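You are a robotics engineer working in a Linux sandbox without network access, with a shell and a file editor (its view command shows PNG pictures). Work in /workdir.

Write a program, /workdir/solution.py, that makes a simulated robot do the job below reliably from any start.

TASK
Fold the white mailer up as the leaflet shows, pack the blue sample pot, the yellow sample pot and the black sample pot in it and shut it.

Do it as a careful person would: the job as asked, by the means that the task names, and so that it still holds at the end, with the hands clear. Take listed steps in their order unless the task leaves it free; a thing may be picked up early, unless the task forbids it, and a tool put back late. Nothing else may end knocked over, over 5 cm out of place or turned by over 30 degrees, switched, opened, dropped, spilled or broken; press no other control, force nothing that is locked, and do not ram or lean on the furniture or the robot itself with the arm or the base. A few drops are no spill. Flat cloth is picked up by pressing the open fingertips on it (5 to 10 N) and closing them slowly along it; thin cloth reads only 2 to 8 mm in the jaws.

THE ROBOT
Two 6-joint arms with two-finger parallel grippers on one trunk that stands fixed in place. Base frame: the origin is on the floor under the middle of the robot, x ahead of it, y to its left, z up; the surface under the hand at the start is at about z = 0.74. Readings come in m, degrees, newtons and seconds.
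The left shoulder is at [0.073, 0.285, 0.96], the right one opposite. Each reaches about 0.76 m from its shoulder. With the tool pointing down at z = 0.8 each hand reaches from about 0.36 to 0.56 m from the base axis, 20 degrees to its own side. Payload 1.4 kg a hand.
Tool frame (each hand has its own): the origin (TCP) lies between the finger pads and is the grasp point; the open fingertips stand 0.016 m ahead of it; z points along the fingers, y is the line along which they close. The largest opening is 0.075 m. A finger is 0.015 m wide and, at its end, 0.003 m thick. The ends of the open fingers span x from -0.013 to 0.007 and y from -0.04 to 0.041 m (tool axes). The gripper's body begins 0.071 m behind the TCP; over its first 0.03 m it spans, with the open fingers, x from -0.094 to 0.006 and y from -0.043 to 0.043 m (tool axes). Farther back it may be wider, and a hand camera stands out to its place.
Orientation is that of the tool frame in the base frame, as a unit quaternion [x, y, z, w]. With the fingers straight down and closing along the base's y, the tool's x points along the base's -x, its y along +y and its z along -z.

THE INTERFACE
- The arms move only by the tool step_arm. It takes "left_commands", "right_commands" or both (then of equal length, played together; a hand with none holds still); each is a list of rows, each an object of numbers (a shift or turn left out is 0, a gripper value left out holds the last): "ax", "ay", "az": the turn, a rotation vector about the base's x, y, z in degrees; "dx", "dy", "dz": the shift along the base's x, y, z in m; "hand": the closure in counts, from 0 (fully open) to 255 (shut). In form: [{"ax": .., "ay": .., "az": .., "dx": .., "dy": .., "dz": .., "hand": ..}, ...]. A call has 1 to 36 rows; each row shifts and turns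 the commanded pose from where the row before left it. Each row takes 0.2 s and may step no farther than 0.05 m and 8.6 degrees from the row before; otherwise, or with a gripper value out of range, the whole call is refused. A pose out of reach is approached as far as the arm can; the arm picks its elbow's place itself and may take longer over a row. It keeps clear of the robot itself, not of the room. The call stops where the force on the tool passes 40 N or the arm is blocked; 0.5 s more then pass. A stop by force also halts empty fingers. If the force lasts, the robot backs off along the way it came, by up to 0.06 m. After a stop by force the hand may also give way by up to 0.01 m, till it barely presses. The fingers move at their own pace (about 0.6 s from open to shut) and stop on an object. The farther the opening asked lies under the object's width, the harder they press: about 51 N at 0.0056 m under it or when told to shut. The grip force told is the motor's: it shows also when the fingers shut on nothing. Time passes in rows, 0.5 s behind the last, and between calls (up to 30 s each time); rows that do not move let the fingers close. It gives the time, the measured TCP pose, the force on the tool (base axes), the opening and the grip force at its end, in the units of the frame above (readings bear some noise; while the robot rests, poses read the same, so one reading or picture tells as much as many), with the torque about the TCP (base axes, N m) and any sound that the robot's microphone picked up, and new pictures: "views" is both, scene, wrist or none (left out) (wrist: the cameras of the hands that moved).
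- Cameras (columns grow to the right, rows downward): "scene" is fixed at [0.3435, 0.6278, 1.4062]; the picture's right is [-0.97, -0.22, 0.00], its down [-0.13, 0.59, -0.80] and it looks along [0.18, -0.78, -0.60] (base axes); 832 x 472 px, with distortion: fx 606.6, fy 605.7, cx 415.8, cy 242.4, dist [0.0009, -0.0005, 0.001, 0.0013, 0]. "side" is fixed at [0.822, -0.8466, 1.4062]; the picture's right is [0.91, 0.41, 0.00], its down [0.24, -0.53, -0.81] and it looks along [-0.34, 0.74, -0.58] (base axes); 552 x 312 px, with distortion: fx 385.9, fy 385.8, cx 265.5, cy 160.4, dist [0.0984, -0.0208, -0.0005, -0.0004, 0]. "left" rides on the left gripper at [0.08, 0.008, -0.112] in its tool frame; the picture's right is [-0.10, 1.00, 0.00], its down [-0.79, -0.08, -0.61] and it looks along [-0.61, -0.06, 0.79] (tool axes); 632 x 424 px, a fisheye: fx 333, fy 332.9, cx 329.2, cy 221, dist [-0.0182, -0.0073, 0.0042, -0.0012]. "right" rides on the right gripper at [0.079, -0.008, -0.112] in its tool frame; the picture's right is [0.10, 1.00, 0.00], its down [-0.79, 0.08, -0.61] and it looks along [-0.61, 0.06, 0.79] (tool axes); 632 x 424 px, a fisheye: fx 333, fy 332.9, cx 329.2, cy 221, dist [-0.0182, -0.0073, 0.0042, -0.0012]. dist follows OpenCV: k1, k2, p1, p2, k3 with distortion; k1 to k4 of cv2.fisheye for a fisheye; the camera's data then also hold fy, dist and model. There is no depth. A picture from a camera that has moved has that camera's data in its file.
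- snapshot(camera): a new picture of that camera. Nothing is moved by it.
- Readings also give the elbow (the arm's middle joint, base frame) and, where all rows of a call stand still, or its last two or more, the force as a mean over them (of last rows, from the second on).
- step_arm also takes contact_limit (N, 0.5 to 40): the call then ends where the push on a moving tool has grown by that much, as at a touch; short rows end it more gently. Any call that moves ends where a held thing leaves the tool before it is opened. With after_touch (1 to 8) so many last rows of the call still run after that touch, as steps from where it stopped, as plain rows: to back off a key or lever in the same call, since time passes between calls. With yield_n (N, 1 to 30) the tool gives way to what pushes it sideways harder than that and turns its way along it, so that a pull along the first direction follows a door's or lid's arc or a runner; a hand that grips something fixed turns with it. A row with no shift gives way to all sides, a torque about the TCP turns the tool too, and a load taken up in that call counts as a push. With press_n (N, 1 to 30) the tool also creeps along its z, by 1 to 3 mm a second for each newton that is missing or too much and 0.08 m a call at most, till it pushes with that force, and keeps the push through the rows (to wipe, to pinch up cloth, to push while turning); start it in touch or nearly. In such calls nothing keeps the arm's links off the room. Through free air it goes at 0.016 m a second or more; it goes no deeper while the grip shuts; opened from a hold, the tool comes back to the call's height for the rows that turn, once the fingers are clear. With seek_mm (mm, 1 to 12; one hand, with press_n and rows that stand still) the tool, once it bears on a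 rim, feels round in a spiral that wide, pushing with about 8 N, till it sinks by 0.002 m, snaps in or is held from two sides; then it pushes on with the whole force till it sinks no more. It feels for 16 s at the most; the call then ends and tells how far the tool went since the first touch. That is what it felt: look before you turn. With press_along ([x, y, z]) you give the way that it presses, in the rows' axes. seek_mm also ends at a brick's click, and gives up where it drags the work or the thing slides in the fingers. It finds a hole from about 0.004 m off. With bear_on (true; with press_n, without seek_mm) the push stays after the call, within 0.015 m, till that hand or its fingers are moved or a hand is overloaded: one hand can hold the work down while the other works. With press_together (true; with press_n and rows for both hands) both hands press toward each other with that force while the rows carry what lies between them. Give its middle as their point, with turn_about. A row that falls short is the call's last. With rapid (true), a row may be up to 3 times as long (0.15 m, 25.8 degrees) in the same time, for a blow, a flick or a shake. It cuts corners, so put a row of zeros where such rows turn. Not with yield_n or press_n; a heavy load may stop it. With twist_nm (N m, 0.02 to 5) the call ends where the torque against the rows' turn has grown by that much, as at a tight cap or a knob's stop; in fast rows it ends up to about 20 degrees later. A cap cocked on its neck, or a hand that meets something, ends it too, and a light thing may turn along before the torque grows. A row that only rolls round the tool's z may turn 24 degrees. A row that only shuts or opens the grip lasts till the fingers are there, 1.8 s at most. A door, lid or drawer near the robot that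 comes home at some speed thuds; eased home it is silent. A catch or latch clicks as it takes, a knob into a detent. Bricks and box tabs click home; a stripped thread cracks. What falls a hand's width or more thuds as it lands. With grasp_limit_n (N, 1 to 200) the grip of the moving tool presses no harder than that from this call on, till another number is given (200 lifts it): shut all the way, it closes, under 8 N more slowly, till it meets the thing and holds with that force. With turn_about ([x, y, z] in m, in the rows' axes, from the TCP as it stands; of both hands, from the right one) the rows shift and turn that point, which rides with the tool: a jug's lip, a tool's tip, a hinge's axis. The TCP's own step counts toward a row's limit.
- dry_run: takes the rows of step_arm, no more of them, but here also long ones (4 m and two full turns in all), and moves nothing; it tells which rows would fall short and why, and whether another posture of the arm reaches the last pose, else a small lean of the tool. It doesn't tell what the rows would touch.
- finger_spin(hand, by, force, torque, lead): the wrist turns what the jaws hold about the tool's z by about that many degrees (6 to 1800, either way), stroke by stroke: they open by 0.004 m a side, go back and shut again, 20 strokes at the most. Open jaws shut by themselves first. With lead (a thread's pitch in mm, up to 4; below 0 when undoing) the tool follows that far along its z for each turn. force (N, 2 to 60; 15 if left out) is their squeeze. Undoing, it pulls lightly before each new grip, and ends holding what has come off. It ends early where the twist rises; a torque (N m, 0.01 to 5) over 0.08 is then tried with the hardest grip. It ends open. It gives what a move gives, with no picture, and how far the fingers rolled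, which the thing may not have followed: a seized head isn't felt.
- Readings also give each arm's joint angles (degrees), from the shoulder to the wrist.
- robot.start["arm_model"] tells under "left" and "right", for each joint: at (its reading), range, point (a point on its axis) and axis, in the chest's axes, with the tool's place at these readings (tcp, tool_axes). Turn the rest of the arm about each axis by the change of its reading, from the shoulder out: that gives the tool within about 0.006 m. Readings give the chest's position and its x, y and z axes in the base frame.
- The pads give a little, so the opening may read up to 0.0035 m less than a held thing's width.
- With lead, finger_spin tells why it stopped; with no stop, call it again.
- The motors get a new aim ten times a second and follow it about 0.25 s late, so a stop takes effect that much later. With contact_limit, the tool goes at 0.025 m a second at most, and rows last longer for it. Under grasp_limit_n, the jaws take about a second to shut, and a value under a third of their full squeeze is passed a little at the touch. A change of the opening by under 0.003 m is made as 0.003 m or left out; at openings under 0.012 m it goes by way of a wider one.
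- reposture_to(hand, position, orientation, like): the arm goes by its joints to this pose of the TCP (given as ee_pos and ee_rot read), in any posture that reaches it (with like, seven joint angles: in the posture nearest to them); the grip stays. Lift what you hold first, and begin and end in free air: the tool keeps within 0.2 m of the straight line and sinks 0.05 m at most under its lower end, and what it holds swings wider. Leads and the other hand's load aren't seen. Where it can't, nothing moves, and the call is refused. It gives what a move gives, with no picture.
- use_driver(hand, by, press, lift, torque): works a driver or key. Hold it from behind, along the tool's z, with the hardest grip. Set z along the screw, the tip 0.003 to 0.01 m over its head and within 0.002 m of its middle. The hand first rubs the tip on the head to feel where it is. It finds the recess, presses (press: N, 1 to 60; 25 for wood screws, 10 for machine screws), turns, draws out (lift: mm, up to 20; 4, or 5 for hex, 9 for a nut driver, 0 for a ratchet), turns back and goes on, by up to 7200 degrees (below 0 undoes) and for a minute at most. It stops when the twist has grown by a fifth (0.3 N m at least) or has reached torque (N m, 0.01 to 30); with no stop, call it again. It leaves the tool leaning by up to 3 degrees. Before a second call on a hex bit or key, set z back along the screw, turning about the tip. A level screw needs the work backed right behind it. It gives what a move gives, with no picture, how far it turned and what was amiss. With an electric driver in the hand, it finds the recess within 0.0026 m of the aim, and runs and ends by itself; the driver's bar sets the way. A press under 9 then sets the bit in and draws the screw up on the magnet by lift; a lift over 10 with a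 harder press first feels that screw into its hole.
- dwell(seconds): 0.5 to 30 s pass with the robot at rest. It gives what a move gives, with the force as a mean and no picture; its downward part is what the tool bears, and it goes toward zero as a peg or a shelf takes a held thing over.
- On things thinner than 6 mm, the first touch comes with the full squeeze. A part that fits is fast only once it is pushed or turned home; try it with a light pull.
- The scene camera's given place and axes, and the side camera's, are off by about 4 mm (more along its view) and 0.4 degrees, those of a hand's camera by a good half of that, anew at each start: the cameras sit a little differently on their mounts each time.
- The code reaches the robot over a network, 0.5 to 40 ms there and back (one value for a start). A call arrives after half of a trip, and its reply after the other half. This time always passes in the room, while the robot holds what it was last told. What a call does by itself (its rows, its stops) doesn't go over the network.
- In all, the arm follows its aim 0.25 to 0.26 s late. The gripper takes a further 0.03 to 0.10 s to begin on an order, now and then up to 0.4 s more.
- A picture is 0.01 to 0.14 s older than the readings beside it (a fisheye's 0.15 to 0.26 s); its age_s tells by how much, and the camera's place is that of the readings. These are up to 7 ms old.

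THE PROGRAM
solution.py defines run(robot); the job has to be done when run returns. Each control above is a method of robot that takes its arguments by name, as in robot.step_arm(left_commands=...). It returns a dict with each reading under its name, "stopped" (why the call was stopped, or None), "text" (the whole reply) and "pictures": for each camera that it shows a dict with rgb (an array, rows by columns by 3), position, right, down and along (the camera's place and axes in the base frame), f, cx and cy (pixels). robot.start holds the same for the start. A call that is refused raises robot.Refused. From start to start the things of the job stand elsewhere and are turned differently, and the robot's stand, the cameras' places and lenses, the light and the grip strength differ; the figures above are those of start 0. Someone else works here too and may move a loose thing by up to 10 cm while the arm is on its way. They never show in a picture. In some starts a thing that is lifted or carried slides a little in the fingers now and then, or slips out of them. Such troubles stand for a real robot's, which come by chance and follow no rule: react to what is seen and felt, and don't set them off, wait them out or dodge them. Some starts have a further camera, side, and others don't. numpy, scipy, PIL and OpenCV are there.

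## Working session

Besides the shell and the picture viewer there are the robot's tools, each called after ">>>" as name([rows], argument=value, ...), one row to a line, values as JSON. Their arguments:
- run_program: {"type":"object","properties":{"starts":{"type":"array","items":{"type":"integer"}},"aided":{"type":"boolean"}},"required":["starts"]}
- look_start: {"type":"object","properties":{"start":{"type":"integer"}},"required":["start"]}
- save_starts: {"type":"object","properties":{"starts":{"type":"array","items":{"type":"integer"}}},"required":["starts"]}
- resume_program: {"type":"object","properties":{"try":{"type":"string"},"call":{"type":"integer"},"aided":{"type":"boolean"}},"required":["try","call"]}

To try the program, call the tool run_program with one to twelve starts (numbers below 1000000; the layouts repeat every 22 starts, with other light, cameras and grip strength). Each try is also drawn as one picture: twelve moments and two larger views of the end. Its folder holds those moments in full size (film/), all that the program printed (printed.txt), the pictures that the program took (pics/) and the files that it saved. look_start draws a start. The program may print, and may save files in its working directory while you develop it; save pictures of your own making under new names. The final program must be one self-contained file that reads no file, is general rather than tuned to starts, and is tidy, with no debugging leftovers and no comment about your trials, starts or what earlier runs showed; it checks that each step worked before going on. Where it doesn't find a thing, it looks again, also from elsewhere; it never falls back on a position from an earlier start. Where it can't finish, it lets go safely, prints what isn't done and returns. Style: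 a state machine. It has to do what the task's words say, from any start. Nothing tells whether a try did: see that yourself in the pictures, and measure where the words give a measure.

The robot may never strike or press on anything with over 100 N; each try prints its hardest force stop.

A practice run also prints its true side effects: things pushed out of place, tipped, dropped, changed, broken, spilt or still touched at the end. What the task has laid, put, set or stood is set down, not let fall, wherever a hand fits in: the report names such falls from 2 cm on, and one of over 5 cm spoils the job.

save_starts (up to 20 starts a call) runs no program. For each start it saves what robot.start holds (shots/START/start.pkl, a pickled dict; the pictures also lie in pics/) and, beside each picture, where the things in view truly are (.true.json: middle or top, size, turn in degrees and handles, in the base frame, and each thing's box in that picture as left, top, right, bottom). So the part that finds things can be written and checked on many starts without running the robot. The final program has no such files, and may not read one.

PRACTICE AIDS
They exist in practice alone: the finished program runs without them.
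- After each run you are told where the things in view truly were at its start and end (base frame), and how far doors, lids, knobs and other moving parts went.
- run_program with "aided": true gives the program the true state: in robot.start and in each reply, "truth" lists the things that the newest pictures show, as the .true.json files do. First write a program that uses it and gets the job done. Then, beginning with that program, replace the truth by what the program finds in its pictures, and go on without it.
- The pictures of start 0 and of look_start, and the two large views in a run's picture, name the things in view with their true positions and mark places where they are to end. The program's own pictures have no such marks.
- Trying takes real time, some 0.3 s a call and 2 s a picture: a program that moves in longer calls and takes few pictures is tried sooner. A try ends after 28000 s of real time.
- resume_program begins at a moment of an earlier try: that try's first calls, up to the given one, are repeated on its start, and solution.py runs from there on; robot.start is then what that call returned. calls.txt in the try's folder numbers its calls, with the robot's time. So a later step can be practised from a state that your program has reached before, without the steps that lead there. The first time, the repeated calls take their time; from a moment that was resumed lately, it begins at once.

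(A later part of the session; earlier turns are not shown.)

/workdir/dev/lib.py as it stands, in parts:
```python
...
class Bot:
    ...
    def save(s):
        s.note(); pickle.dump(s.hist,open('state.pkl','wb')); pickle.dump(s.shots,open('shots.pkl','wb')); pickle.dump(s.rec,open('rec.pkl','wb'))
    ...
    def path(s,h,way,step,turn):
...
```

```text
truly, parts that move: white mailer left inner wall turns from 90 (shut) to 0 (open) degrees: 0 at the start, 0 to 110.8 on the way, 98.7 at the end; white mailer left wall top turns from 90 (shut) to 0 (open) degrees: 0 at the start, 0 to 98.2 on the way, 80.6 at the end; white mailer left outer wall turns from 90 (shut) to 0 (open) degrees: 0 at the start, 0 to 90.4 on the way, 89.6 at the end; white mailer left back ear turns from 90 (shut) to 0 (open) degrees: 0 at the start, 0 to 154.2 on the way, 89.6 at the end; white mailer left front ear turns from 90 (shut) to 0 (open) degrees: -0 at the start, -27.8 to 149 on the way, 89.5 at the end; white mailer left lid wing turns from 90 (shut) to 0 (open) degrees: 0 at the start, 0 to 172 on the way, 103.2 at the end; white mailer back wall turns from 90 (shut) to 0 (open) degrees: -0 at the start, -0.4 to 91.2 on the way, 91.2 at the end; white mailer front wall turns from 90 (shut) to 0 (open) degrees: 0 at the start, 0 to 148 on the way, 89.2 at the end
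fold_back_ear: the flap is not in the jaws
The mailer is folded, packed and shut.

start 171: the program ran to its end; ended at 963 s after 536 calls; force stops 1, the hardest at 40 N; side effects: none; picture: runs/122_start171/film.png
truly, at the start (base frame, m): white mailer middle [0.447, 0.221, 0.741], turned 85.0 degrees; blue sample pot middle [0.26, 0.444, 0.752], turned 153.0 degrees; white mailer inside top [0.443, 0.222, 0.743], turned 85.0 degrees; yellow sample pot middle [0.435, -0.225, 0.752], turned -122.0 degrees; black sample pot middle [0.592, -0.186, 0.752], turned 147.0 degrees; white mailer right back ear middle [0.365, 0.346, 0.741], turned to 0.0 degrees (shut 90.0, open 0.0); white mailer back wall middle [0.354, 0.229, 0.741], turned to -0.0 degrees (shut 90.0, open 0.0); white mailer right lid wing middle [0.27, 0.341, 0.741], turned to 0.0 degrees (shut 90.0, open 0.0); white mailer lid middle [0.263, 0.236, 0.741], turned to -0.0 degrees (shut 90.0, open 0.0); white mailer right outer wall middle [0.457, 0.346, 0.741], turned to 0.0 degrees (shut 90.0, open 0.0); white mailer right wall top middle [0.46, 0.381, 0.741], turned to 0.0 degrees (shut 90.0, open 0.0); white mailer right inner wall middle [0.462, 0.415, 0.741], turned to 0.0 degrees (shut 90.0, open 0.0); white mailer tuck flap middle [0.175, 0.243, 0.741], turned to -0.0 degrees (shut 90.0, open 0.0); white mailer left back ear middle [0.346, 0.112, 0.741], turned to 0.0 degrees (shut 90.0, open 0.0); white mailer right front ear middle [0.548, 0.331, 0.741], turned to -0.0 degrees (shut 90.0, open 0.0); white mailer left lid wing middle [0.253, 0.131, 0.741], turned to 0.0 degrees (shut 90.0, open 0.0)
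truly, at the end (base frame, m): white mailer middle [0.443, 0.044, 0.741], turned -81.0 degrees; blue sample pot middle [0.459, 0.074, 0.755], turned 95.0 degrees; white mailer inside top [0.447, 0.044, 0.743], turned -81.0 degrees; yellow sample pot middle [0.457, 0.02, 0.755], turned -129.0 degrees; black sample pot middle [0.415, 0.039, 0.755], turned 144.0 degrees; white mailer left wall top middle [0.429, 0.133, 0.805], turned to 80.0 degrees (shut 90.0, open 0.0); white mailer left front ear middle [0.395, 0.127, 0.772], turned to 89.6 degrees (shut 90.0, open 0.0); white mailer left outer wall middle [0.428, 0.136, 0.773], turned to 89.6 degrees (shut 90.0, open 0.0); white mailer left inner wall middle [0.429, 0.129, 0.775], turned to 99.3 degrees (shut 90.0, open 0.0); white mailer left lid wing middle [0.431, 0.12, 0.779], turned to 103.2 degrees (shut 90.0, open 0.0); white mailer left back ear middle [0.462, 0.138, 0.771], turned to 89.6 degrees (shut 90.0, open 0.0); white mailer lid middle [0.443, 0.044, 0.802], turned to 91.1 degrees (shut 90.0, open 0.0); white mailer front wall middle [0.381, 0.034, 0.773], turned to 89.3 degrees (shut 90.0, open 0.0); white mailer tuck flap middle [0.384, 0.035, 0.772], turned to 88.5 degrees (shut 90.0, open 0.0); white mailer right front ear middle [0.423, -0.051, 0.772], turned to 89.5 degrees (shut 90.0, open 0.0); white mailer right wall top middle [0.457, -0.045, 0.805], turned to 81.0 degrees (shut 90.0, open 0.0)
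truly, parts that move: white mailer right back ear turns from 90 (shut) to 0 (open) degrees: 0 at the start, 0 to 153.5 on the way, 89.6 at the end; white mailer back wall turns from 90 (shut) to 0 (open) degrees: -0 at the start, -0.2 to 91.2 on the way, 91.2 at the end; white mailer right lid wing turns from 90 (shut) to 0 (open) degrees: 0 at the start, -0.2 to 172 on the way, 103.3 at the end; white mailer lid turns from 90 (shut) to 0 (open) degrees: -0 at the start, -2 to 91.1 on the way, 91.1 at the end; white mailer right outer wall turns from 90 (shut) to 0 (open) degrees: 0 at the start, 0 to 90.4 on the way, 89.6 at the end; white mailer right wall top turns from 90 (shut) to 0 (open) degrees: 0 at the start, 0 to 97.7 on the way, 81 at the end; white mailer right inner wall turns from 90 (shut) to 0 (open) degrees: 0 at the start, -0.1 to 110.3 on the way, 98.2 at the end; white mailer tuck flap turns from 90 (shut) to 0 (open) degrees: -0 at the start, -0 to 115.2 on the way, 88.5 at the end
fold_back_ear: stopped in row 7 (left hand): the force on the tool passed its limit at 40 N (the readings are from after the stop); the commanded pose is now the measured one
The mailer is folded, packed and shut.
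```

```bash
cd /workdir && cp solution.py /tmp/final_122.py && ls runs/122_start161 runs/122_start161/film && ls runs/122_start161/pics | grep png | tail -40 && tail -130 runs/122_start161/calls.txt | cut -c1-110 | grep -n -i -E "snap|wrist|both|scene" | head -40
```

```text
runs/122_start161:
calls.txt
film
film.png
pics
printed.txt
solution.py

runs/122_start161/film:
00_0s.png
01_33s.png
02_88s.png
03_122s.png
04_155s.png
05_195s.png
06_309s.png
07_429s.png
08_534s.png
09_626s.png
10_773s.png
11_860s.png
283_right.png
296_left.png
297_right.png
302_left.png
303_right.png
312_left.png
313_right.png
321_left.png
322_right.png
336_left.png
337_right.png
347_left.png
348_right.png
360_left.png
361_right.png
367_left.png
368_right.png
379_left.png
380_right.png
396_left.png
397_right.png
403_left.png
404_right.png
420_left.png
421_right.png
424_left.png
433_left.png
434_right.png
437_right.png
447_left.png
448_right.png
451_right.png
461_left.png
462_right.png
464_left.png
465_right.png
496_left.png
497_right.png
516_left.png
517_right.png
14:354 620.8 s snapshot
15:355 620.9 s snapshot
20:360 629.1 s snapshot
21:361 629.1 s snapshot
36:376 662.1 s snapshot
37:377 662.1 s snapshot
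40:380 667.5 s snapshot
49:389 685.4 s snapshot
50:390 685.5 s snapshot
53:393 691.1 s snapshot
62:402 709.1 s snapshot
63:403 709.2 s snapshot
66:406 714.8 s snapshot
75:415 732.8 s snapshot
76:416 732.8 s snapshot
78:418 734.0 s snapshot
79:419 734.1 s snapshot
109:449 808.5 s snapshot
110:450 808.6 s snapshot
128:468 856.8 s snapshot
129:469 856.8 s snapshot
```

View /workdir/runs/122_start161/film.png

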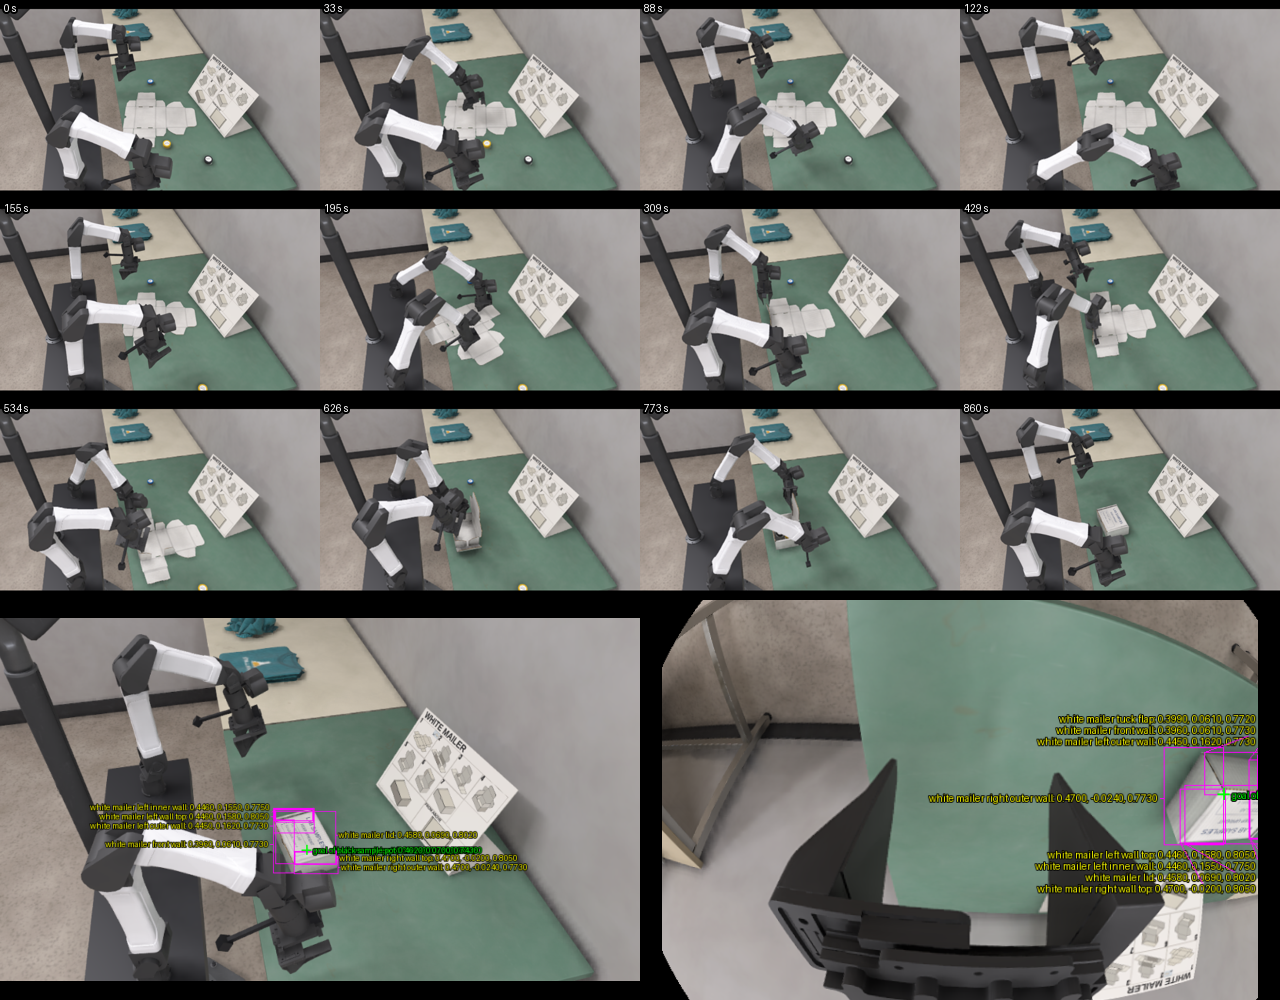

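```bash
cd /workdir && cat > /tmp/tray.py <<'E'
import sys, glob, os
from PIL import Image, ImageDraw
run=sys.argv[1]; starts=sys.argv[2:]
rows=[]
for s in starts:
    fs=sorted(glob.glob(f'runs/{run}_start{s}/pics/*_left.png')+glob.glob(f'runs/{run}_start{s}/pics/*_right.png'), key=lambda f:int(os.path.basename(f).split('_')[0]))
    rows.append((s,fs[-10:-4][-4:]))
W,H=400,268
im=Image.new('RGB',(W*4,H*len(rows)))
d=ImageDraw.Draw(im)
for i,(s,fs) in enumerate(rows):
    for j,f in enumerate(fs):
        im.paste(Image.open(f).convert('RGB').resize((W,H)),(j*W,i*H))
        d.text((j*W+3,i*H+3),f'{s} {os.path.basename(f)}',fill=(255,255,0))
im.save('/tmp/tray.png')
E
python3 /tmp/tray.py 122 161 162 164 166 170
```

```text
(no output)
```

View /tmp/tray.png

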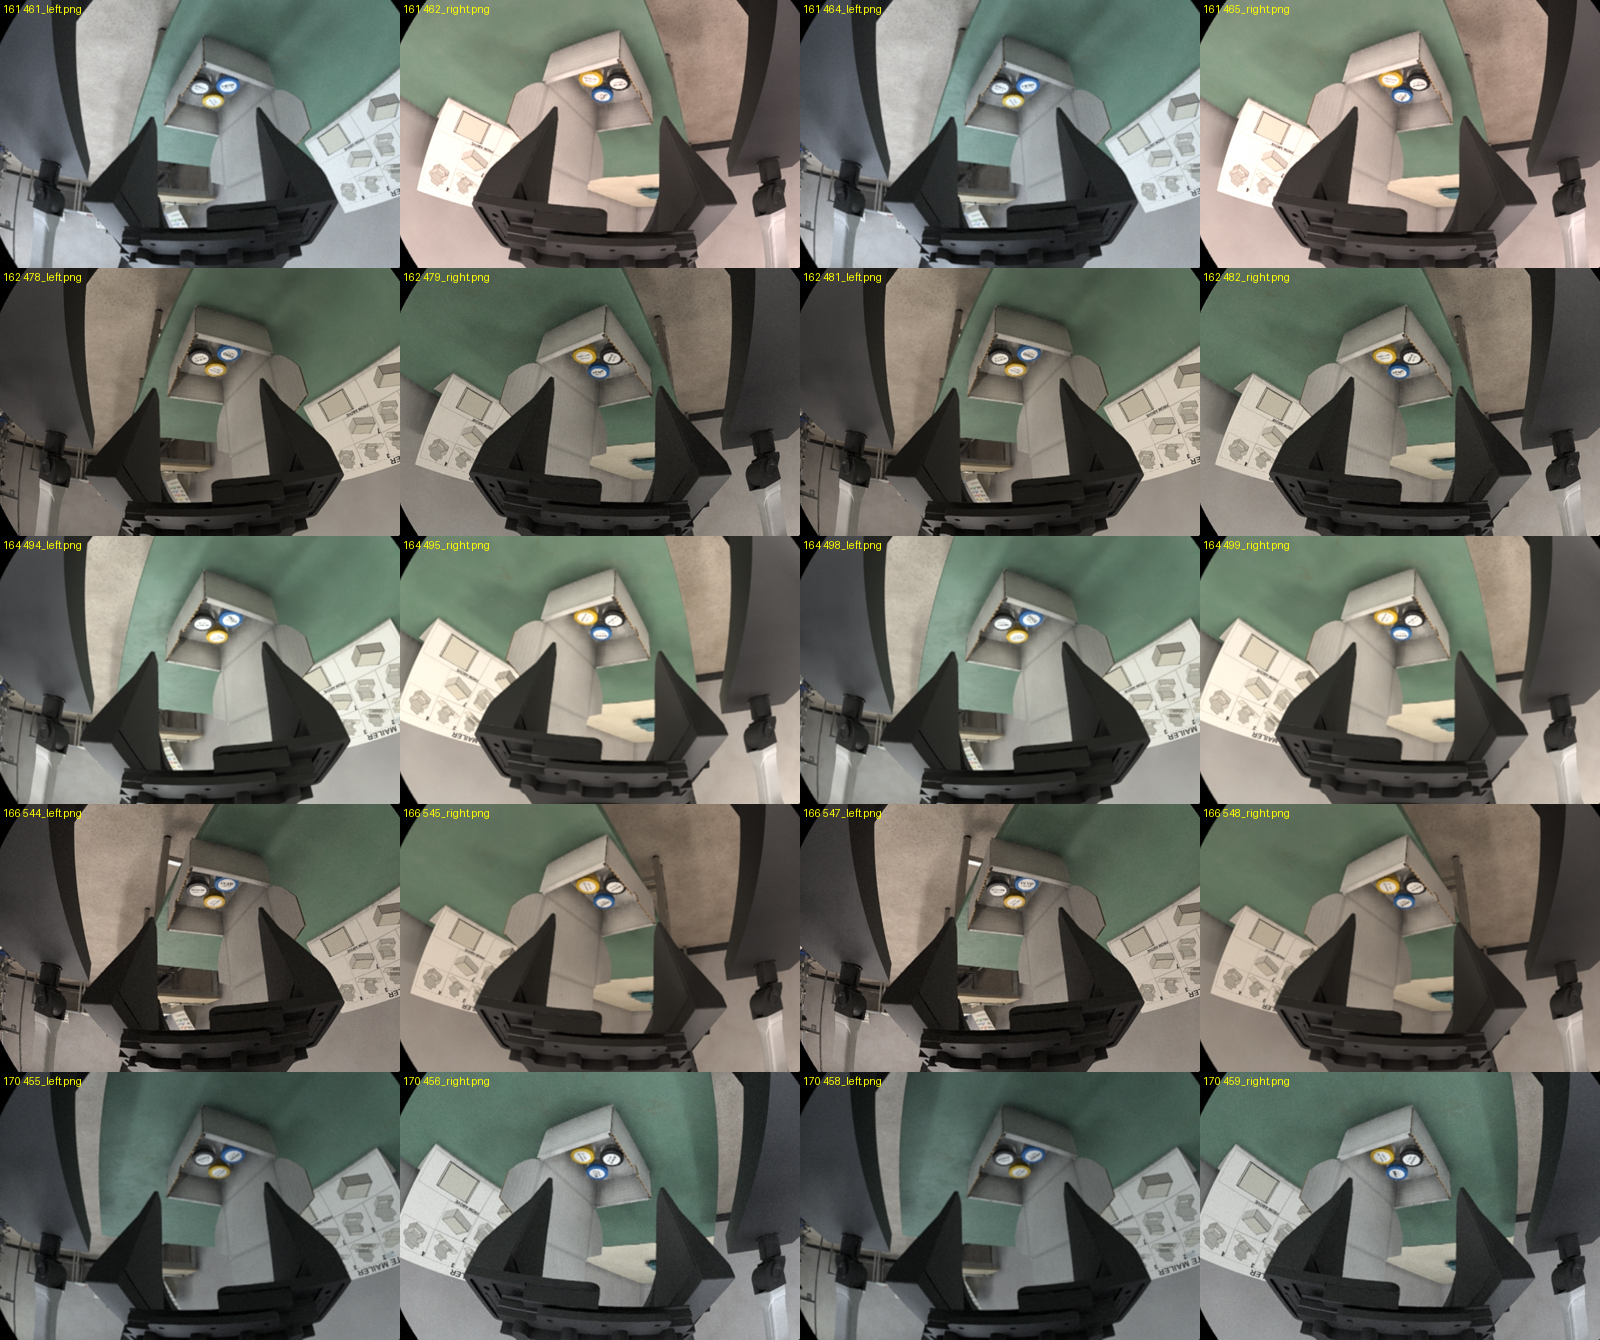

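>>> run_program(starts=[172,173,174,175,176,177,178,179,180,181,182,183])

```text
start 172: the program ran to its end; ended at 858 s after 456 calls; force stops 0; side effects: none; picture: runs/123_start172/film.png
truly, at the start (base frame, m): white mailer middle [0.472, 0.069, 0.741], turned 161.0 degrees; blue sample pot middle [0.457, 0.253, 0.752], turned 131.0 degrees; white mailer inside top [0.471, 0.065, 0.743], turned 161.0 degrees; yellow sample pot middle [0.656, -0.401, 0.752], turned -163.0 degrees; black sample pot middle [0.444, -0.396, 0.752], turned -121.0 degrees; white mailer right wall top middle [0.321, 0.12, 0.741], turned to 0.0 degrees (shut 90.0, open 0.0); white mailer right outer wall middle [0.354, 0.109, 0.741], turned to 0.0 degrees (shut 90.0, open 0.0); white mailer right back ear middle [0.332, 0.02, 0.741], turned to 0.0 degrees (shut 90.0, open 0.0); white mailer right inner wall middle [0.288, 0.131, 0.741], turned to 0.0 degrees (shut 90.0, open 0.0); white mailer right front ear middle [0.39, 0.194, 0.741], turned to -0.0 degrees (shut 90.0, open 0.0); white mailer right lid wing middle [0.313, -0.073, 0.741], turned to 0.0 degrees (shut 90.0, open 0.0); white mailer back wall middle [0.443, -0.019, 0.741], turned to -0.0 degrees (shut 90.0, open 0.0); white mailer front wall middle [0.502, 0.157, 0.741], turned to 0.0 degrees (shut 90.0, open 0.0); white mailer lid middle [0.413, -0.106, 0.741], turned to -0.0 degrees (shut 90.0, open 0.0); white mailer left back ear middle [0.554, -0.055, 0.741], turned to 0.0 degrees (shut 90.0, open 0.0); white mailer left outer wall middle [0.591, 0.029, 0.741], turned to 0.0 degrees (shut 90.0, open 0.0)
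truly, at the end (base frame, m): white mailer middle [0.45, 0.063, 0.741], turned -80.0 degrees; blue sample pot middle [0.466, 0.097, 0.755], turned 149.0 degrees; white mailer inside top [0.454, 0.064, 0.743], turned -80.0 degrees; yellow sample pot middle [0.478, 0.041, 0.755], turned -144.0 degrees; black sample pot middle [0.425, 0.06, 0.755], turned -94.0 degrees; white mailer left wall top middle [0.434, 0.152, 0.805], turned to 79.7 degrees (shut 90.0, open 0.0); white mailer left front ear middle [0.4, 0.145, 0.772], turned to 89.6 degrees (shut 90.0, open 0.0); white mailer left outer wall middle [0.434, 0.155, 0.773], turned to 89.6 degrees (shut 90.0, open 0.0); white mailer left inner wall middle [0.435, 0.148, 0.775], turned to 99.6 degrees (shut 90.0, open 0.0); white mailer left lid wing middle [0.437, 0.138, 0.779], turned to 103.2 degrees (shut 90.0, open 0.0); white mailer left back ear middle [0.467, 0.157, 0.771], turned to 89.6 degrees (shut 90.0, open 0.0); white mailer lid middle [0.451, 0.063, 0.802], turned to 91.1 degrees (shut 90.0, open 0.0); white mailer front wall middle [0.389, 0.052, 0.773], turned to 89.2 degrees (shut 90.0, open 0.0); white mailer tuck flap middle [0.392, 0.052, 0.772], turned to 88.5 degrees (shut 90.0, open 0.0); white mailer right front ear middle [0.433, -0.032, 0.772], turned to 89.5 degrees (shut 90.0, open 0.0); white mailer right wall top middle [0.466, -0.026, 0.805], turned to 81.6 degrees (shut 90.0, open 0.0)
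truly, parts that move: white mailer right wall top turns from 90 (shut) to 0 (open) degrees: 0 at the start, 0 to 98.2 on the way, 81.6 at the end; white mailer right outer wall turns from 90 (shut) to 0 (open) degrees: 0 at the start, 0 to 90.4 on the way, 89.6 at the end; white mailer right back ear turns from 90 (shut) to 0 (open) degrees: 0 at the start, 0 to 153.9 on the way, 89.6 at the end; white mailer right inner wall turns from 90 (shut) to 0 (open) degrees: 0 at the start, 0 to 110.8 on the way, 97.7 at the end; white mailer right front ear turns from 90 (shut) to 0 (open) degrees: -0 at the start, -27.8 to 150.3 on the way, 89.5 at the end; white mailer right lid wing turns from 90 (shut) to 0 (open) degrees: 0 at the start, 0 to 172 on the way, 103.3 at the end; white mailer back wall turns from 90 (shut) to 0 (open) degrees: -0 at the start, -0.2 to 91.2 on the way, 91.2 at the end; white mailer front wall turns from 90 (shut) to 0 (open) degrees: 0 at the start, 0 to 148.2 on the way, 89.2 at the end
The mailer is folded, packed and shut.

start 173: the program ran to its end; ended at 887 s after 493 calls; force stops 0; side effects: none; picture: runs/123_start173/film.png
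truly, at the start (base frame, m): white mailer middle [0.394, -0.077, 0.741], turned -58.0 degrees; blue sample pot middle [0.426, 0.182, 0.752], turned 51.0 degrees; white mailer inside top [0.397, -0.074, 0.743], turned -58.0 degrees; yellow sample pot middle [0.3, -0.312, 0.752], turned 85.0 degrees; black sample pot middle [0.354, -0.438, 0.752], turned 166.0 degrees; white mailer left front ear middle [0.254, -0.025, 0.741], turned to -0.0 degrees (shut 90.0, open 0.0); white mailer left outer wall middle [0.328, 0.03, 0.741], turned to 0.0 degrees (shut 90.0, open 0.0); white mailer left wall top middle [0.31, 0.059, 0.741], turned to 0.0 degrees (shut 90.0, open 0.0); white mailer left inner wall middle [0.291, 0.088, 0.741], turned to 0.0 degrees (shut 90.0, open 0.0); white mailer front wall middle [0.315, -0.126, 0.741], turned to 0.0 degrees (shut 90.0, open 0.0); white mailer left back ear middle [0.41, 0.072, 0.741], turned to 0.0 degrees (shut 90.0, open 0.0); white mailer right front ear middle [0.378, -0.225, 0.741], turned to -0.0 degrees (shut 90.0, open 0.0); white mailer back wall middle [0.473, -0.027, 0.741], turned to -0.0 degrees (shut 90.0, open 0.0); white mailer left lid wing middle [0.496, 0.111, 0.741], turned to 0.0 degrees (shut 90.0, open 0.0); white mailer right outer wall middle [0.46, -0.183, 0.741], turned to 0.0 degrees (shut 90.0, open 0.0); white mailer right wall top middle [0.479, -0.212, 0.741], turned to 0.0 degrees (shut 90.0, open 0.0)
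truly, at the end (base frame, m): white mailer middle [0.45, 0.054, 0.741], turned -80.0 degrees; blue sample pot middle [0.462, 0.084, 0.755], turned 80.0 degrees; white mailer inside top [0.454, 0.055, 0.743], turned -80.0 degrees; black sample pot middle [0.427, 0.051, 0.755], turned -156.0 degrees; white mailer left wall top middle [0.435, 0.143, 0.805], turned to 80.9 degrees (shut 90.0, open 0.0); white mailer left front ear middle [0.401, 0.137, 0.772], turned to 89.5 degrees (shut 90.0, open 0.0); white mailer left outer wall middle [0.434, 0.146, 0.773], turned to 89.6 degrees (shut 90.0, open 0.0); white mailer left inner wall middle [0.435, 0.139, 0.775], turned to 98.3 degrees (shut 90.0, open 0.0); white mailer left lid wing middle [0.437, 0.13, 0.779], turned to 103.2 degrees (shut 90.0, open 0.0); white mailer left back ear middle [0.468, 0.148, 0.771], turned to 89.6 degrees (shut 90.0, open 0.0); white mailer lid middle [0.45, 0.054, 0.802], turned to 91.0 degrees (shut 90.0, open 0.0); white mailer front wall middle [0.389, 0.044, 0.773], turned to 89.2 degrees (shut 90.0, open 0.0); white mailer tuck flap middle [0.392, 0.044, 0.772], turned to 88.6 degrees (shut 90.0, open 0.0); white mailer right wall top middle [0.465, -0.035, 0.805], turned to 81.3 degrees (shut 90.0, open 0.0); white mailer right outer wall middle [0.465, -0.038, 0.773], turned to 89.6 degrees (shut 90.0, open 0.0); white mailer back wall middle [0.51, 0.064, 0.773], turned to 91.2 degrees (shut 90.0, open 0.0)
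truly, parts that move: white mailer left front ear turns from 90 (shut) to 0 (open) degrees: -0 at the start, -23.4 to 147.6 on the way, 89.5 at the end; white mailer left outer wall turns from 90 (shut) to 0 (open) degrees: 0 at the start, 0 to 90.4 on the way, 89.6 at the end; white mailer left wall top turns from 90 (shut) to 0 (open) degrees: 0 at the start, -0.1 to 99.2 on the way, 80.9 at the end; white mailer left inner wall turns from 90 (shut) to 0 (open) degrees: 0 at the start, 0 to 108 on the way, 98.3 at the end; white mailer front wall turns from 90 (shut) to 0 (open) degrees: 0 at the start, 0 to 146.5 on the way, 89.2 at the end; white mailer left back ear turns from 90 (shut) to 0 (open) degrees: 0 at the start, 0 to 153.4 on the way, 89.6 at the end; white mailer right front ear turns from 90 (shut) to 0 (open) degrees: -0 at the start, -23.4 to 149 on the way, 89.5 at the end; white mailer back wall turns from 90 (shut) to 0 (open) degrees: -0 at the start, -0.5 to 91.2 on the way, 91.2 at the end
pack_pots: the pot slipped out
The mailer is folded, packed and shut.

start 174: the program ran to its end; ended at 964 s after 534 calls; force stops 0; side effects: none; picture: runs/123_start174/film.png
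truly, at the start (base frame, m): white mailer middle [0.555, 0.092, 0.741], turned 79.0 degrees; blue sample pot middle [0.473, 0.446, 0.752], turned 128.0 degrees; white mailer inside top [0.551, 0.093, 0.743], turned 79.0 degrees; yellow sample pot middle [0.563, -0.227, 0.752], turned -98.0 degrees; black sample pot middle [0.657, -0.267, 0.752], turned 25.0 degrees; white mailer tuck flap middle [0.288, 0.144, 0.741], turned to -0.0 degrees (shut 90.0, open 0.0); white mailer lid middle [0.374, 0.127, 0.741], turned to -0.0 degrees (shut 90.0, open 0.0); white mailer right lid wing middle [0.393, 0.231, 0.741], turned to 0.0 degrees (shut 90.0, open 0.0); white mailer left lid wing middle [0.353, 0.024, 0.741], turned to 0.0 degrees (shut 90.0, open 0.0); white mailer back wall middle [0.463, 0.11, 0.741], turned to -0.0 degrees (shut 90.0, open 0.0); white mailer right back ear middle [0.487, 0.225, 0.741], turned to 0.0 degrees (shut 90.0, open 0.0); white mailer left back ear middle [0.442, -0.006, 0.741], turned to 0.0 degrees (shut 90.0, open 0.0); white mailer right outer wall middle [0.579, 0.215, 0.741], turned to 0.0 degrees (shut 90.0, open 0.0); white mailer left outer wall middle [0.531, -0.031, 0.741], turned to 0.0 degrees (shut 90.0, open 0.0); white mailer right wall top middle [0.585, 0.249, 0.741], turned to 0.0 degrees (shut 90.0, open 0.0); white mailer left wall top middle [0.524, -0.065, 0.741], turned to 0.0 degrees (shut 90.0, open 0.0)
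truly, at the end (base frame, m): white mailer middle [0.427, 0.043, 0.741], turned -81.0 degrees; white mailer inside top [0.431, 0.043, 0.743], turned -81.0 degrees; yellow sample pot middle [0.447, 0.017, 0.755], turned -95.0 degrees; black sample pot middle [0.397, 0.036, 0.755], turned 32.0 degrees; white mailer left wall top middle [0.413, 0.132, 0.805], turned to 81.8 degrees (shut 90.0, open 0.0); white mailer left front ear middle [0.379, 0.126, 0.772], turned to 89.5 degrees (shut 90.0, open 0.0); white mailer left outer wall middle [0.413, 0.135, 0.773], turned to 89.6 degrees (shut 90.0, open 0.0); white mailer left inner wall middle [0.414, 0.128, 0.774], turned to 97.5 degrees (shut 90.0, open 0.0); white mailer left lid wing middle [0.415, 0.118, 0.779], turned to 103.2 degrees (shut 90.0, open 0.0); white mailer left back ear middle [0.446, 0.137, 0.771], turned to 89.6 degrees (shut 90.0, open 0.0); white mailer lid middle [0.428, 0.043, 0.802], turned to 91.0 degrees (shut 90.0, open 0.0); white mailer front wall middle [0.366, 0.033, 0.773], turned to 89.2 degrees (shut 90.0, open 0.0); white mailer tuck flap middle [0.369, 0.033, 0.772], turned to 88.6 degrees (shut 90.0, open 0.0); white mailer right front ear middle [0.407, -0.052, 0.772], turned to 89.5 degrees (shut 90.0, open 0.0); white mailer right wall top middle [0.442, -0.047, 0.805], turned to 80.9 degrees (shut 90.0, open 0.0); white mailer right outer wall middle [0.442, -0.05, 0.773], turned to 89.6 degrees (shut 90.0, open 0.0)
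truly, parts that move: white mailer tuck flap turns from 90 (shut) to 0 (open) degrees: -0 at the start, -0 to 115.2 on the way, 88.6 at the end; white mailer lid turns from 90 (shut) to 0 (open) degrees: -0 at the start, -0.9 to 91 on the way, 91 at the end; white mailer right lid wing turns from 90 (shut) to 0 (open) degrees: 0 at the start, -2.2 to 172 on the way, 103.3 at the end; white mailer left lid wing turns from 90 (shut) to 0 (open) degrees: 0 at the start, 0 to 172 on the way, 103.2 at the end; white mailer back wall turns from 90 (shut) to 0 (open) degrees: -0 at the start, -0.2 to 91.2 on the way, 91.2 at the end; white mailer right back ear turns from 90 (shut) to 0 (open) degrees: 0 at the start, 0 to 153.1 on the way, 89.6 at the end; white mailer left back ear turns from 90 (shut) to 0 (open) degrees: 0 at the start, 0 to 154.1 on the way, 89.6 at the end; white mailer right outer wall turns from 90 (shut) to 0 (open) degrees: 0 at the start, 0 to 90.4 on the way, 89.6 at the end
The mailer is folded, packed and shut.

start 175: the program ran to its end; ended at 858 s after 470 calls; force stops 0; side effects: none; picture: runs/123_start175/film.png
truly, at the start (base frame, m): white mailer middle [0.446, -0.058, 0.741], turned 4.0 degrees; blue sample pot middle [0.27, 0.347, 0.752], turned 133.0 degrees; white mailer inside top [0.445, -0.054, 0.743], turned 4.0 degrees; yellow sample pot middle [0.394, -0.329, 0.752], turned -12.0 degrees; black sample pot middle [0.429, -0.26, 0.752], turned -172.0 degrees; white mailer left lid wing middle [0.329, 0.12, 0.741], turned to 0.0 degrees (shut 90.0, open 0.0); white mailer left front ear middle [0.334, -0.157, 0.741], turned to -0.0 degrees (shut 90.0, open 0.0); white mailer left back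 ear middle [0.323, 0.026, 0.741], turned to 0.0 degrees (shut 90.0, open 0.0); white mailer lid middle [0.434, 0.126, 0.741], turned to -0.0 degrees (shut 90.0, open 0.0); white mailer front wall middle [0.452, -0.151, 0.741], turned to 0.0 degrees (shut 90.0, open 0.0); white mailer back wall middle [0.44, 0.035, 0.741], turned to -0.0 degrees (shut 90.0, open 0.0); white mailer left outer wall middle [0.321, -0.066, 0.741], turned to 0.0 degrees (shut 90.0, open 0.0); white mailer left wall top middle [0.286, -0.068, 0.741], turned to 0.0 degrees (shut 90.0, open 0.0); white mailer tuck flap middle [0.429, 0.213, 0.741], turned to -0.0 degrees (shut 90.0, open 0.0); white mailer left inner wall middle [0.252, -0.07, 0.741], turned to 0.0 degrees (shut 90.0, open 0.0); white mailer right lid wing middle [0.539, 0.134, 0.741], turned to 0.0 degrees (shut 90.0, open 0.0)
truly, at the end (base frame, m): white mailer middle [0.434, 0.052, 0.741], turned -84.0 degrees; blue sample pot middle [0.453, 0.082, 0.755], turned 95.0 degrees; white mailer inside top [0.438, 0.053, 0.743], turned -84.0 degrees; yellow sample pot middle [0.459, 0.026, 0.755], turned -1.0 degrees; black sample pot middle [0.41, 0.049, 0.755], turned -166.0 degrees; white mailer left wall top middle [0.425, 0.142, 0.805], turned to 82.2 degrees (shut 90.0, open 0.0); white mailer left front ear middle [0.39, 0.138, 0.772], turned to 89.5 degrees (shut 90.0, open 0.0); white mailer left outer wall middle [0.424, 0.145, 0.773], turned to 89.6 degrees (shut 90.0, open 0.0); white mailer left inner wall middle [0.425, 0.138, 0.774], turned to 97.1 degrees (shut 90.0, open 0.0); white mailer left lid wing middle [0.426, 0.128, 0.779], turned to 103.2 degrees (shut 90.0, open 0.0); white mailer left back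 ear middle [0.458, 0.145, 0.771], turned to 89.6 degrees (shut 90.0, open 0.0); white mailer lid middle [0.434, 0.052, 0.802], turned to 91.0 degrees (shut 90.0, open 0.0); white mailer front wall middle [0.372, 0.046, 0.773], turned to 89.2 degrees (shut 90.0, open 0.0); white mailer tuck flap middle [0.375, 0.046, 0.772], turned to 88.5 degrees (shut 90.0, open 0.0); white mailer right front ear middle [0.408, -0.041, 0.772], turned to 89.5 degrees (shut 90.0, open 0.0); white mailer right wall top middle [0.443, -0.038, 0.805], turned to 80.3 degrees (shut 90.0, open 0.0)
truly, parts that move: white mailer left lid wing turns from 90 (shut) to 0 (open) degrees: 0 at the start, 0 to 172 on the way, 103.2 at the end; white mailer left front ear turns from 90 (shut) to 0 (open) degrees: -0 at the start, -29.7 to 150.2 on the way, 89.5 at the end; white mailer left back ear turns from 90 (shut) to 0 (open) degrees: 0 at the start, 0 to 153.6 on the way, 89.6 at the end; white mailer lid turns from 90 (shut) to 0 (open) degrees: -0 at the start, -0.7 to 91.1 on the way, 91 at the end; white mailer front wall turns from 90 (shut) to 0 (open) degrees: 0 at the start, 0 to 149 on the way, 89.2 at the end; white mailer back wall turns from 90 (shut) to 0 (open) degrees: -0 at the start, -0.5 to 91.2 on the way, 91.2 at the end; white mailer left outer wall turns from 90 (shut) to 0 (open) degrees: 0 at the start, 0 to 90.4 on the way, 89.6 at the end; white mailer left wall top turns from 90 (shut) to 0 (open) degrees: 0 at the start, 0 to 98.1 on the way, 82.2 at the end
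clear_pots: the black pot is not in the jaws
The mailer is folded, packed and shut.

start 176: the program ran to its end; ended at 901 s after 601 calls; force stops 0; side effects: none; picture: runs/123_start176/film.png
truly, at the start (base frame, m): white mailer middle [0.417, -0.103, 0.741], turned 61.0 degrees; blue sample pot middle [0.444, 0.148, 0.752], turned -98.0 degrees; white mailer inside top [0.414, -0.101, 0.743], turned 61.0 degrees; yellow sample pot middle [0.41, -0.456, 0.752], turned -54.0 degrees; black sample pot middle [0.498, -0.32, 0.752], turned -34.0 degrees; white mailer lid middle [0.255, -0.015, 0.741], turned to -0.0 degrees (shut 90.0, open 0.0); white mailer right lid wing middle [0.305, 0.079, 0.741], turned to 0.0 degrees (shut 90.0, open 0.0); white mailer back wall middle [0.336, -0.058, 0.741], turned to -0.0 degrees (shut 90.0, open 0.0); white mailer tuck flap middle [0.178, 0.027, 0.741], turned to -0.0 degrees (shut 90.0, open 0.0); white mailer right back ear middle [0.393, 0.044, 0.741], turned to 0.0 degrees (shut 90.0, open 0.0); white mailer left lid wing middle [0.204, -0.107, 0.741], turned to 0.0 degrees (shut 90.0, open 0.0); white mailer left back ear middle [0.281, -0.162, 0.741], turned to 0.0 degrees (shut 90.0, open 0.0); white mailer left inner wall middle [0.325, -0.273, 0.741], turned to 0.0 degrees (shut 90.0, open 0.0); white mailer left wall top middle [0.341, -0.243, 0.741], turned to 0.0 degrees (shut 90.0, open 0.0); white mailer left outer wall middle [0.358, -0.213, 0.741], turned to 0.0 degrees (shut 90.0, open 0.0); white mailer right outer wall middle [0.477, 0.007, 0.741], turned to 0.0 degrees (shut 90.0, open 0.0)
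truly, at the end (base frame, m): white mailer middle [0.407, 0.017, 0.741], turned -87.0 degrees; blue sample pot middle [0.424, 0.045, 0.755], turned -72.0 degrees; white mailer inside top [0.411, 0.017, 0.743], turned -87.0 degrees; yellow sample pot middle [0.316, -0.446, 0.752], turned -58.0 degrees; black sample pot middle [0.593, -0.386, 0.752], turned -41.0 degrees; white mailer left lid wing middle [0.465, 0.125, 0.865], turned to 1.1 degrees (shut 90.0, open 0.0); white mailer left wall top middle [0.403, 0.107, 0.805], turned to 83.1 degrees (shut 90.0, open 0.0); white mailer right lid wing middle [0.474, -0.085, 0.865], turned to 1.3 degrees (shut 90.0, open 0.0); white mailer left front ear middle [0.368, 0.106, 0.772], turned to 89.5 degrees (shut 90.0, open 0.0); white mailer left outer wall middle [0.403, 0.111, 0.773], turned to 89.6 degrees (shut 90.0, open 0.0); white mailer right wall top middle [0.411, -0.073, 0.805], turned to 80.6 degrees (shut 90.0, open 0.0); white mailer left inner wall middle [0.403, 0.103, 0.774], turned to 96.2 degrees (shut 90.0, open 0.0); white mailer right front ear middle [0.377, -0.074, 0.772], turned to 89.5 degrees (shut 90.0, open 0.0); white mailer left back ear middle [0.437, 0.109, 0.772], turned to 89.5 degrees (shut 90.0, open 0.0); white mailer right outer wall middle [0.411, -0.076, 0.773], turned to 89.6 degrees (shut 90.0, open 0.0); white mailer right inner wall middle [0.411, -0.069, 0.775], turned to 98.7 degrees (shut 90.0, open 0.0)
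truly, parts that move: white mailer lid turns from 90 (shut) to 0 (open) degrees: -0 at the start, -0.1 to 0.5 on the way, -0.1 at the end; white mailer right lid wing turns from 90 (shut) to 0 (open) degrees: 0 at the start, 0 to 1.4 on the way, 1.3 at the end; white mailer back wall turns from 90 (shut) to 0 (open) degrees: -0 at the start, -0.5 to 89.2 on the way, 89.2 at the end; white mailer tuck flap turns from 90 (shut) to 0 (open) degrees: -0 at the start, -0 to 0.1 on the way, 0.1 at the end; white mailer right back ear turns from 90 (shut) to 0 (open) degrees: 0 at the start, 0 to 153.3 on the way, 89.5 at the end; white mailer left lid wing turns from 90 (shut) to 0 (open) degrees: 0 at the start, 0 to 1.2 on the way, 1.1 at the end; white mailer left back ear turns from 90 (shut) to 0 (open) degrees: 0 at the start, 0 to 153 on the way, 89.5 at the end; white mailer left inner wall turns from 90 (shut) to 0 (open) degrees: 0 at the start, 0 to 110 on the way, 96.2 at the end
pack_pots: the yellow pot is not in the jaws
pack_pots: the yellow pot is not in the jaws
pack_pots: the yellow pot is not in the jaws
pack_pots: the yellow pot is not in the jaws
pack_pots: the yellow pot is not in the jaws
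pack_pots: the yellow pot is not in the jaws
pack_pots: the yellow pot is not in the jaws
pack_pots: the yellow pot is not in the jaws
pack_pots: the yellow pot is not in the jaws
Not done, from the step pack_pots on: it kept failing.

start 177: the program ran to its end; ended at 829 s after 450 calls; force stops 0; side effects: none; picture: runs/123_start177/film.png
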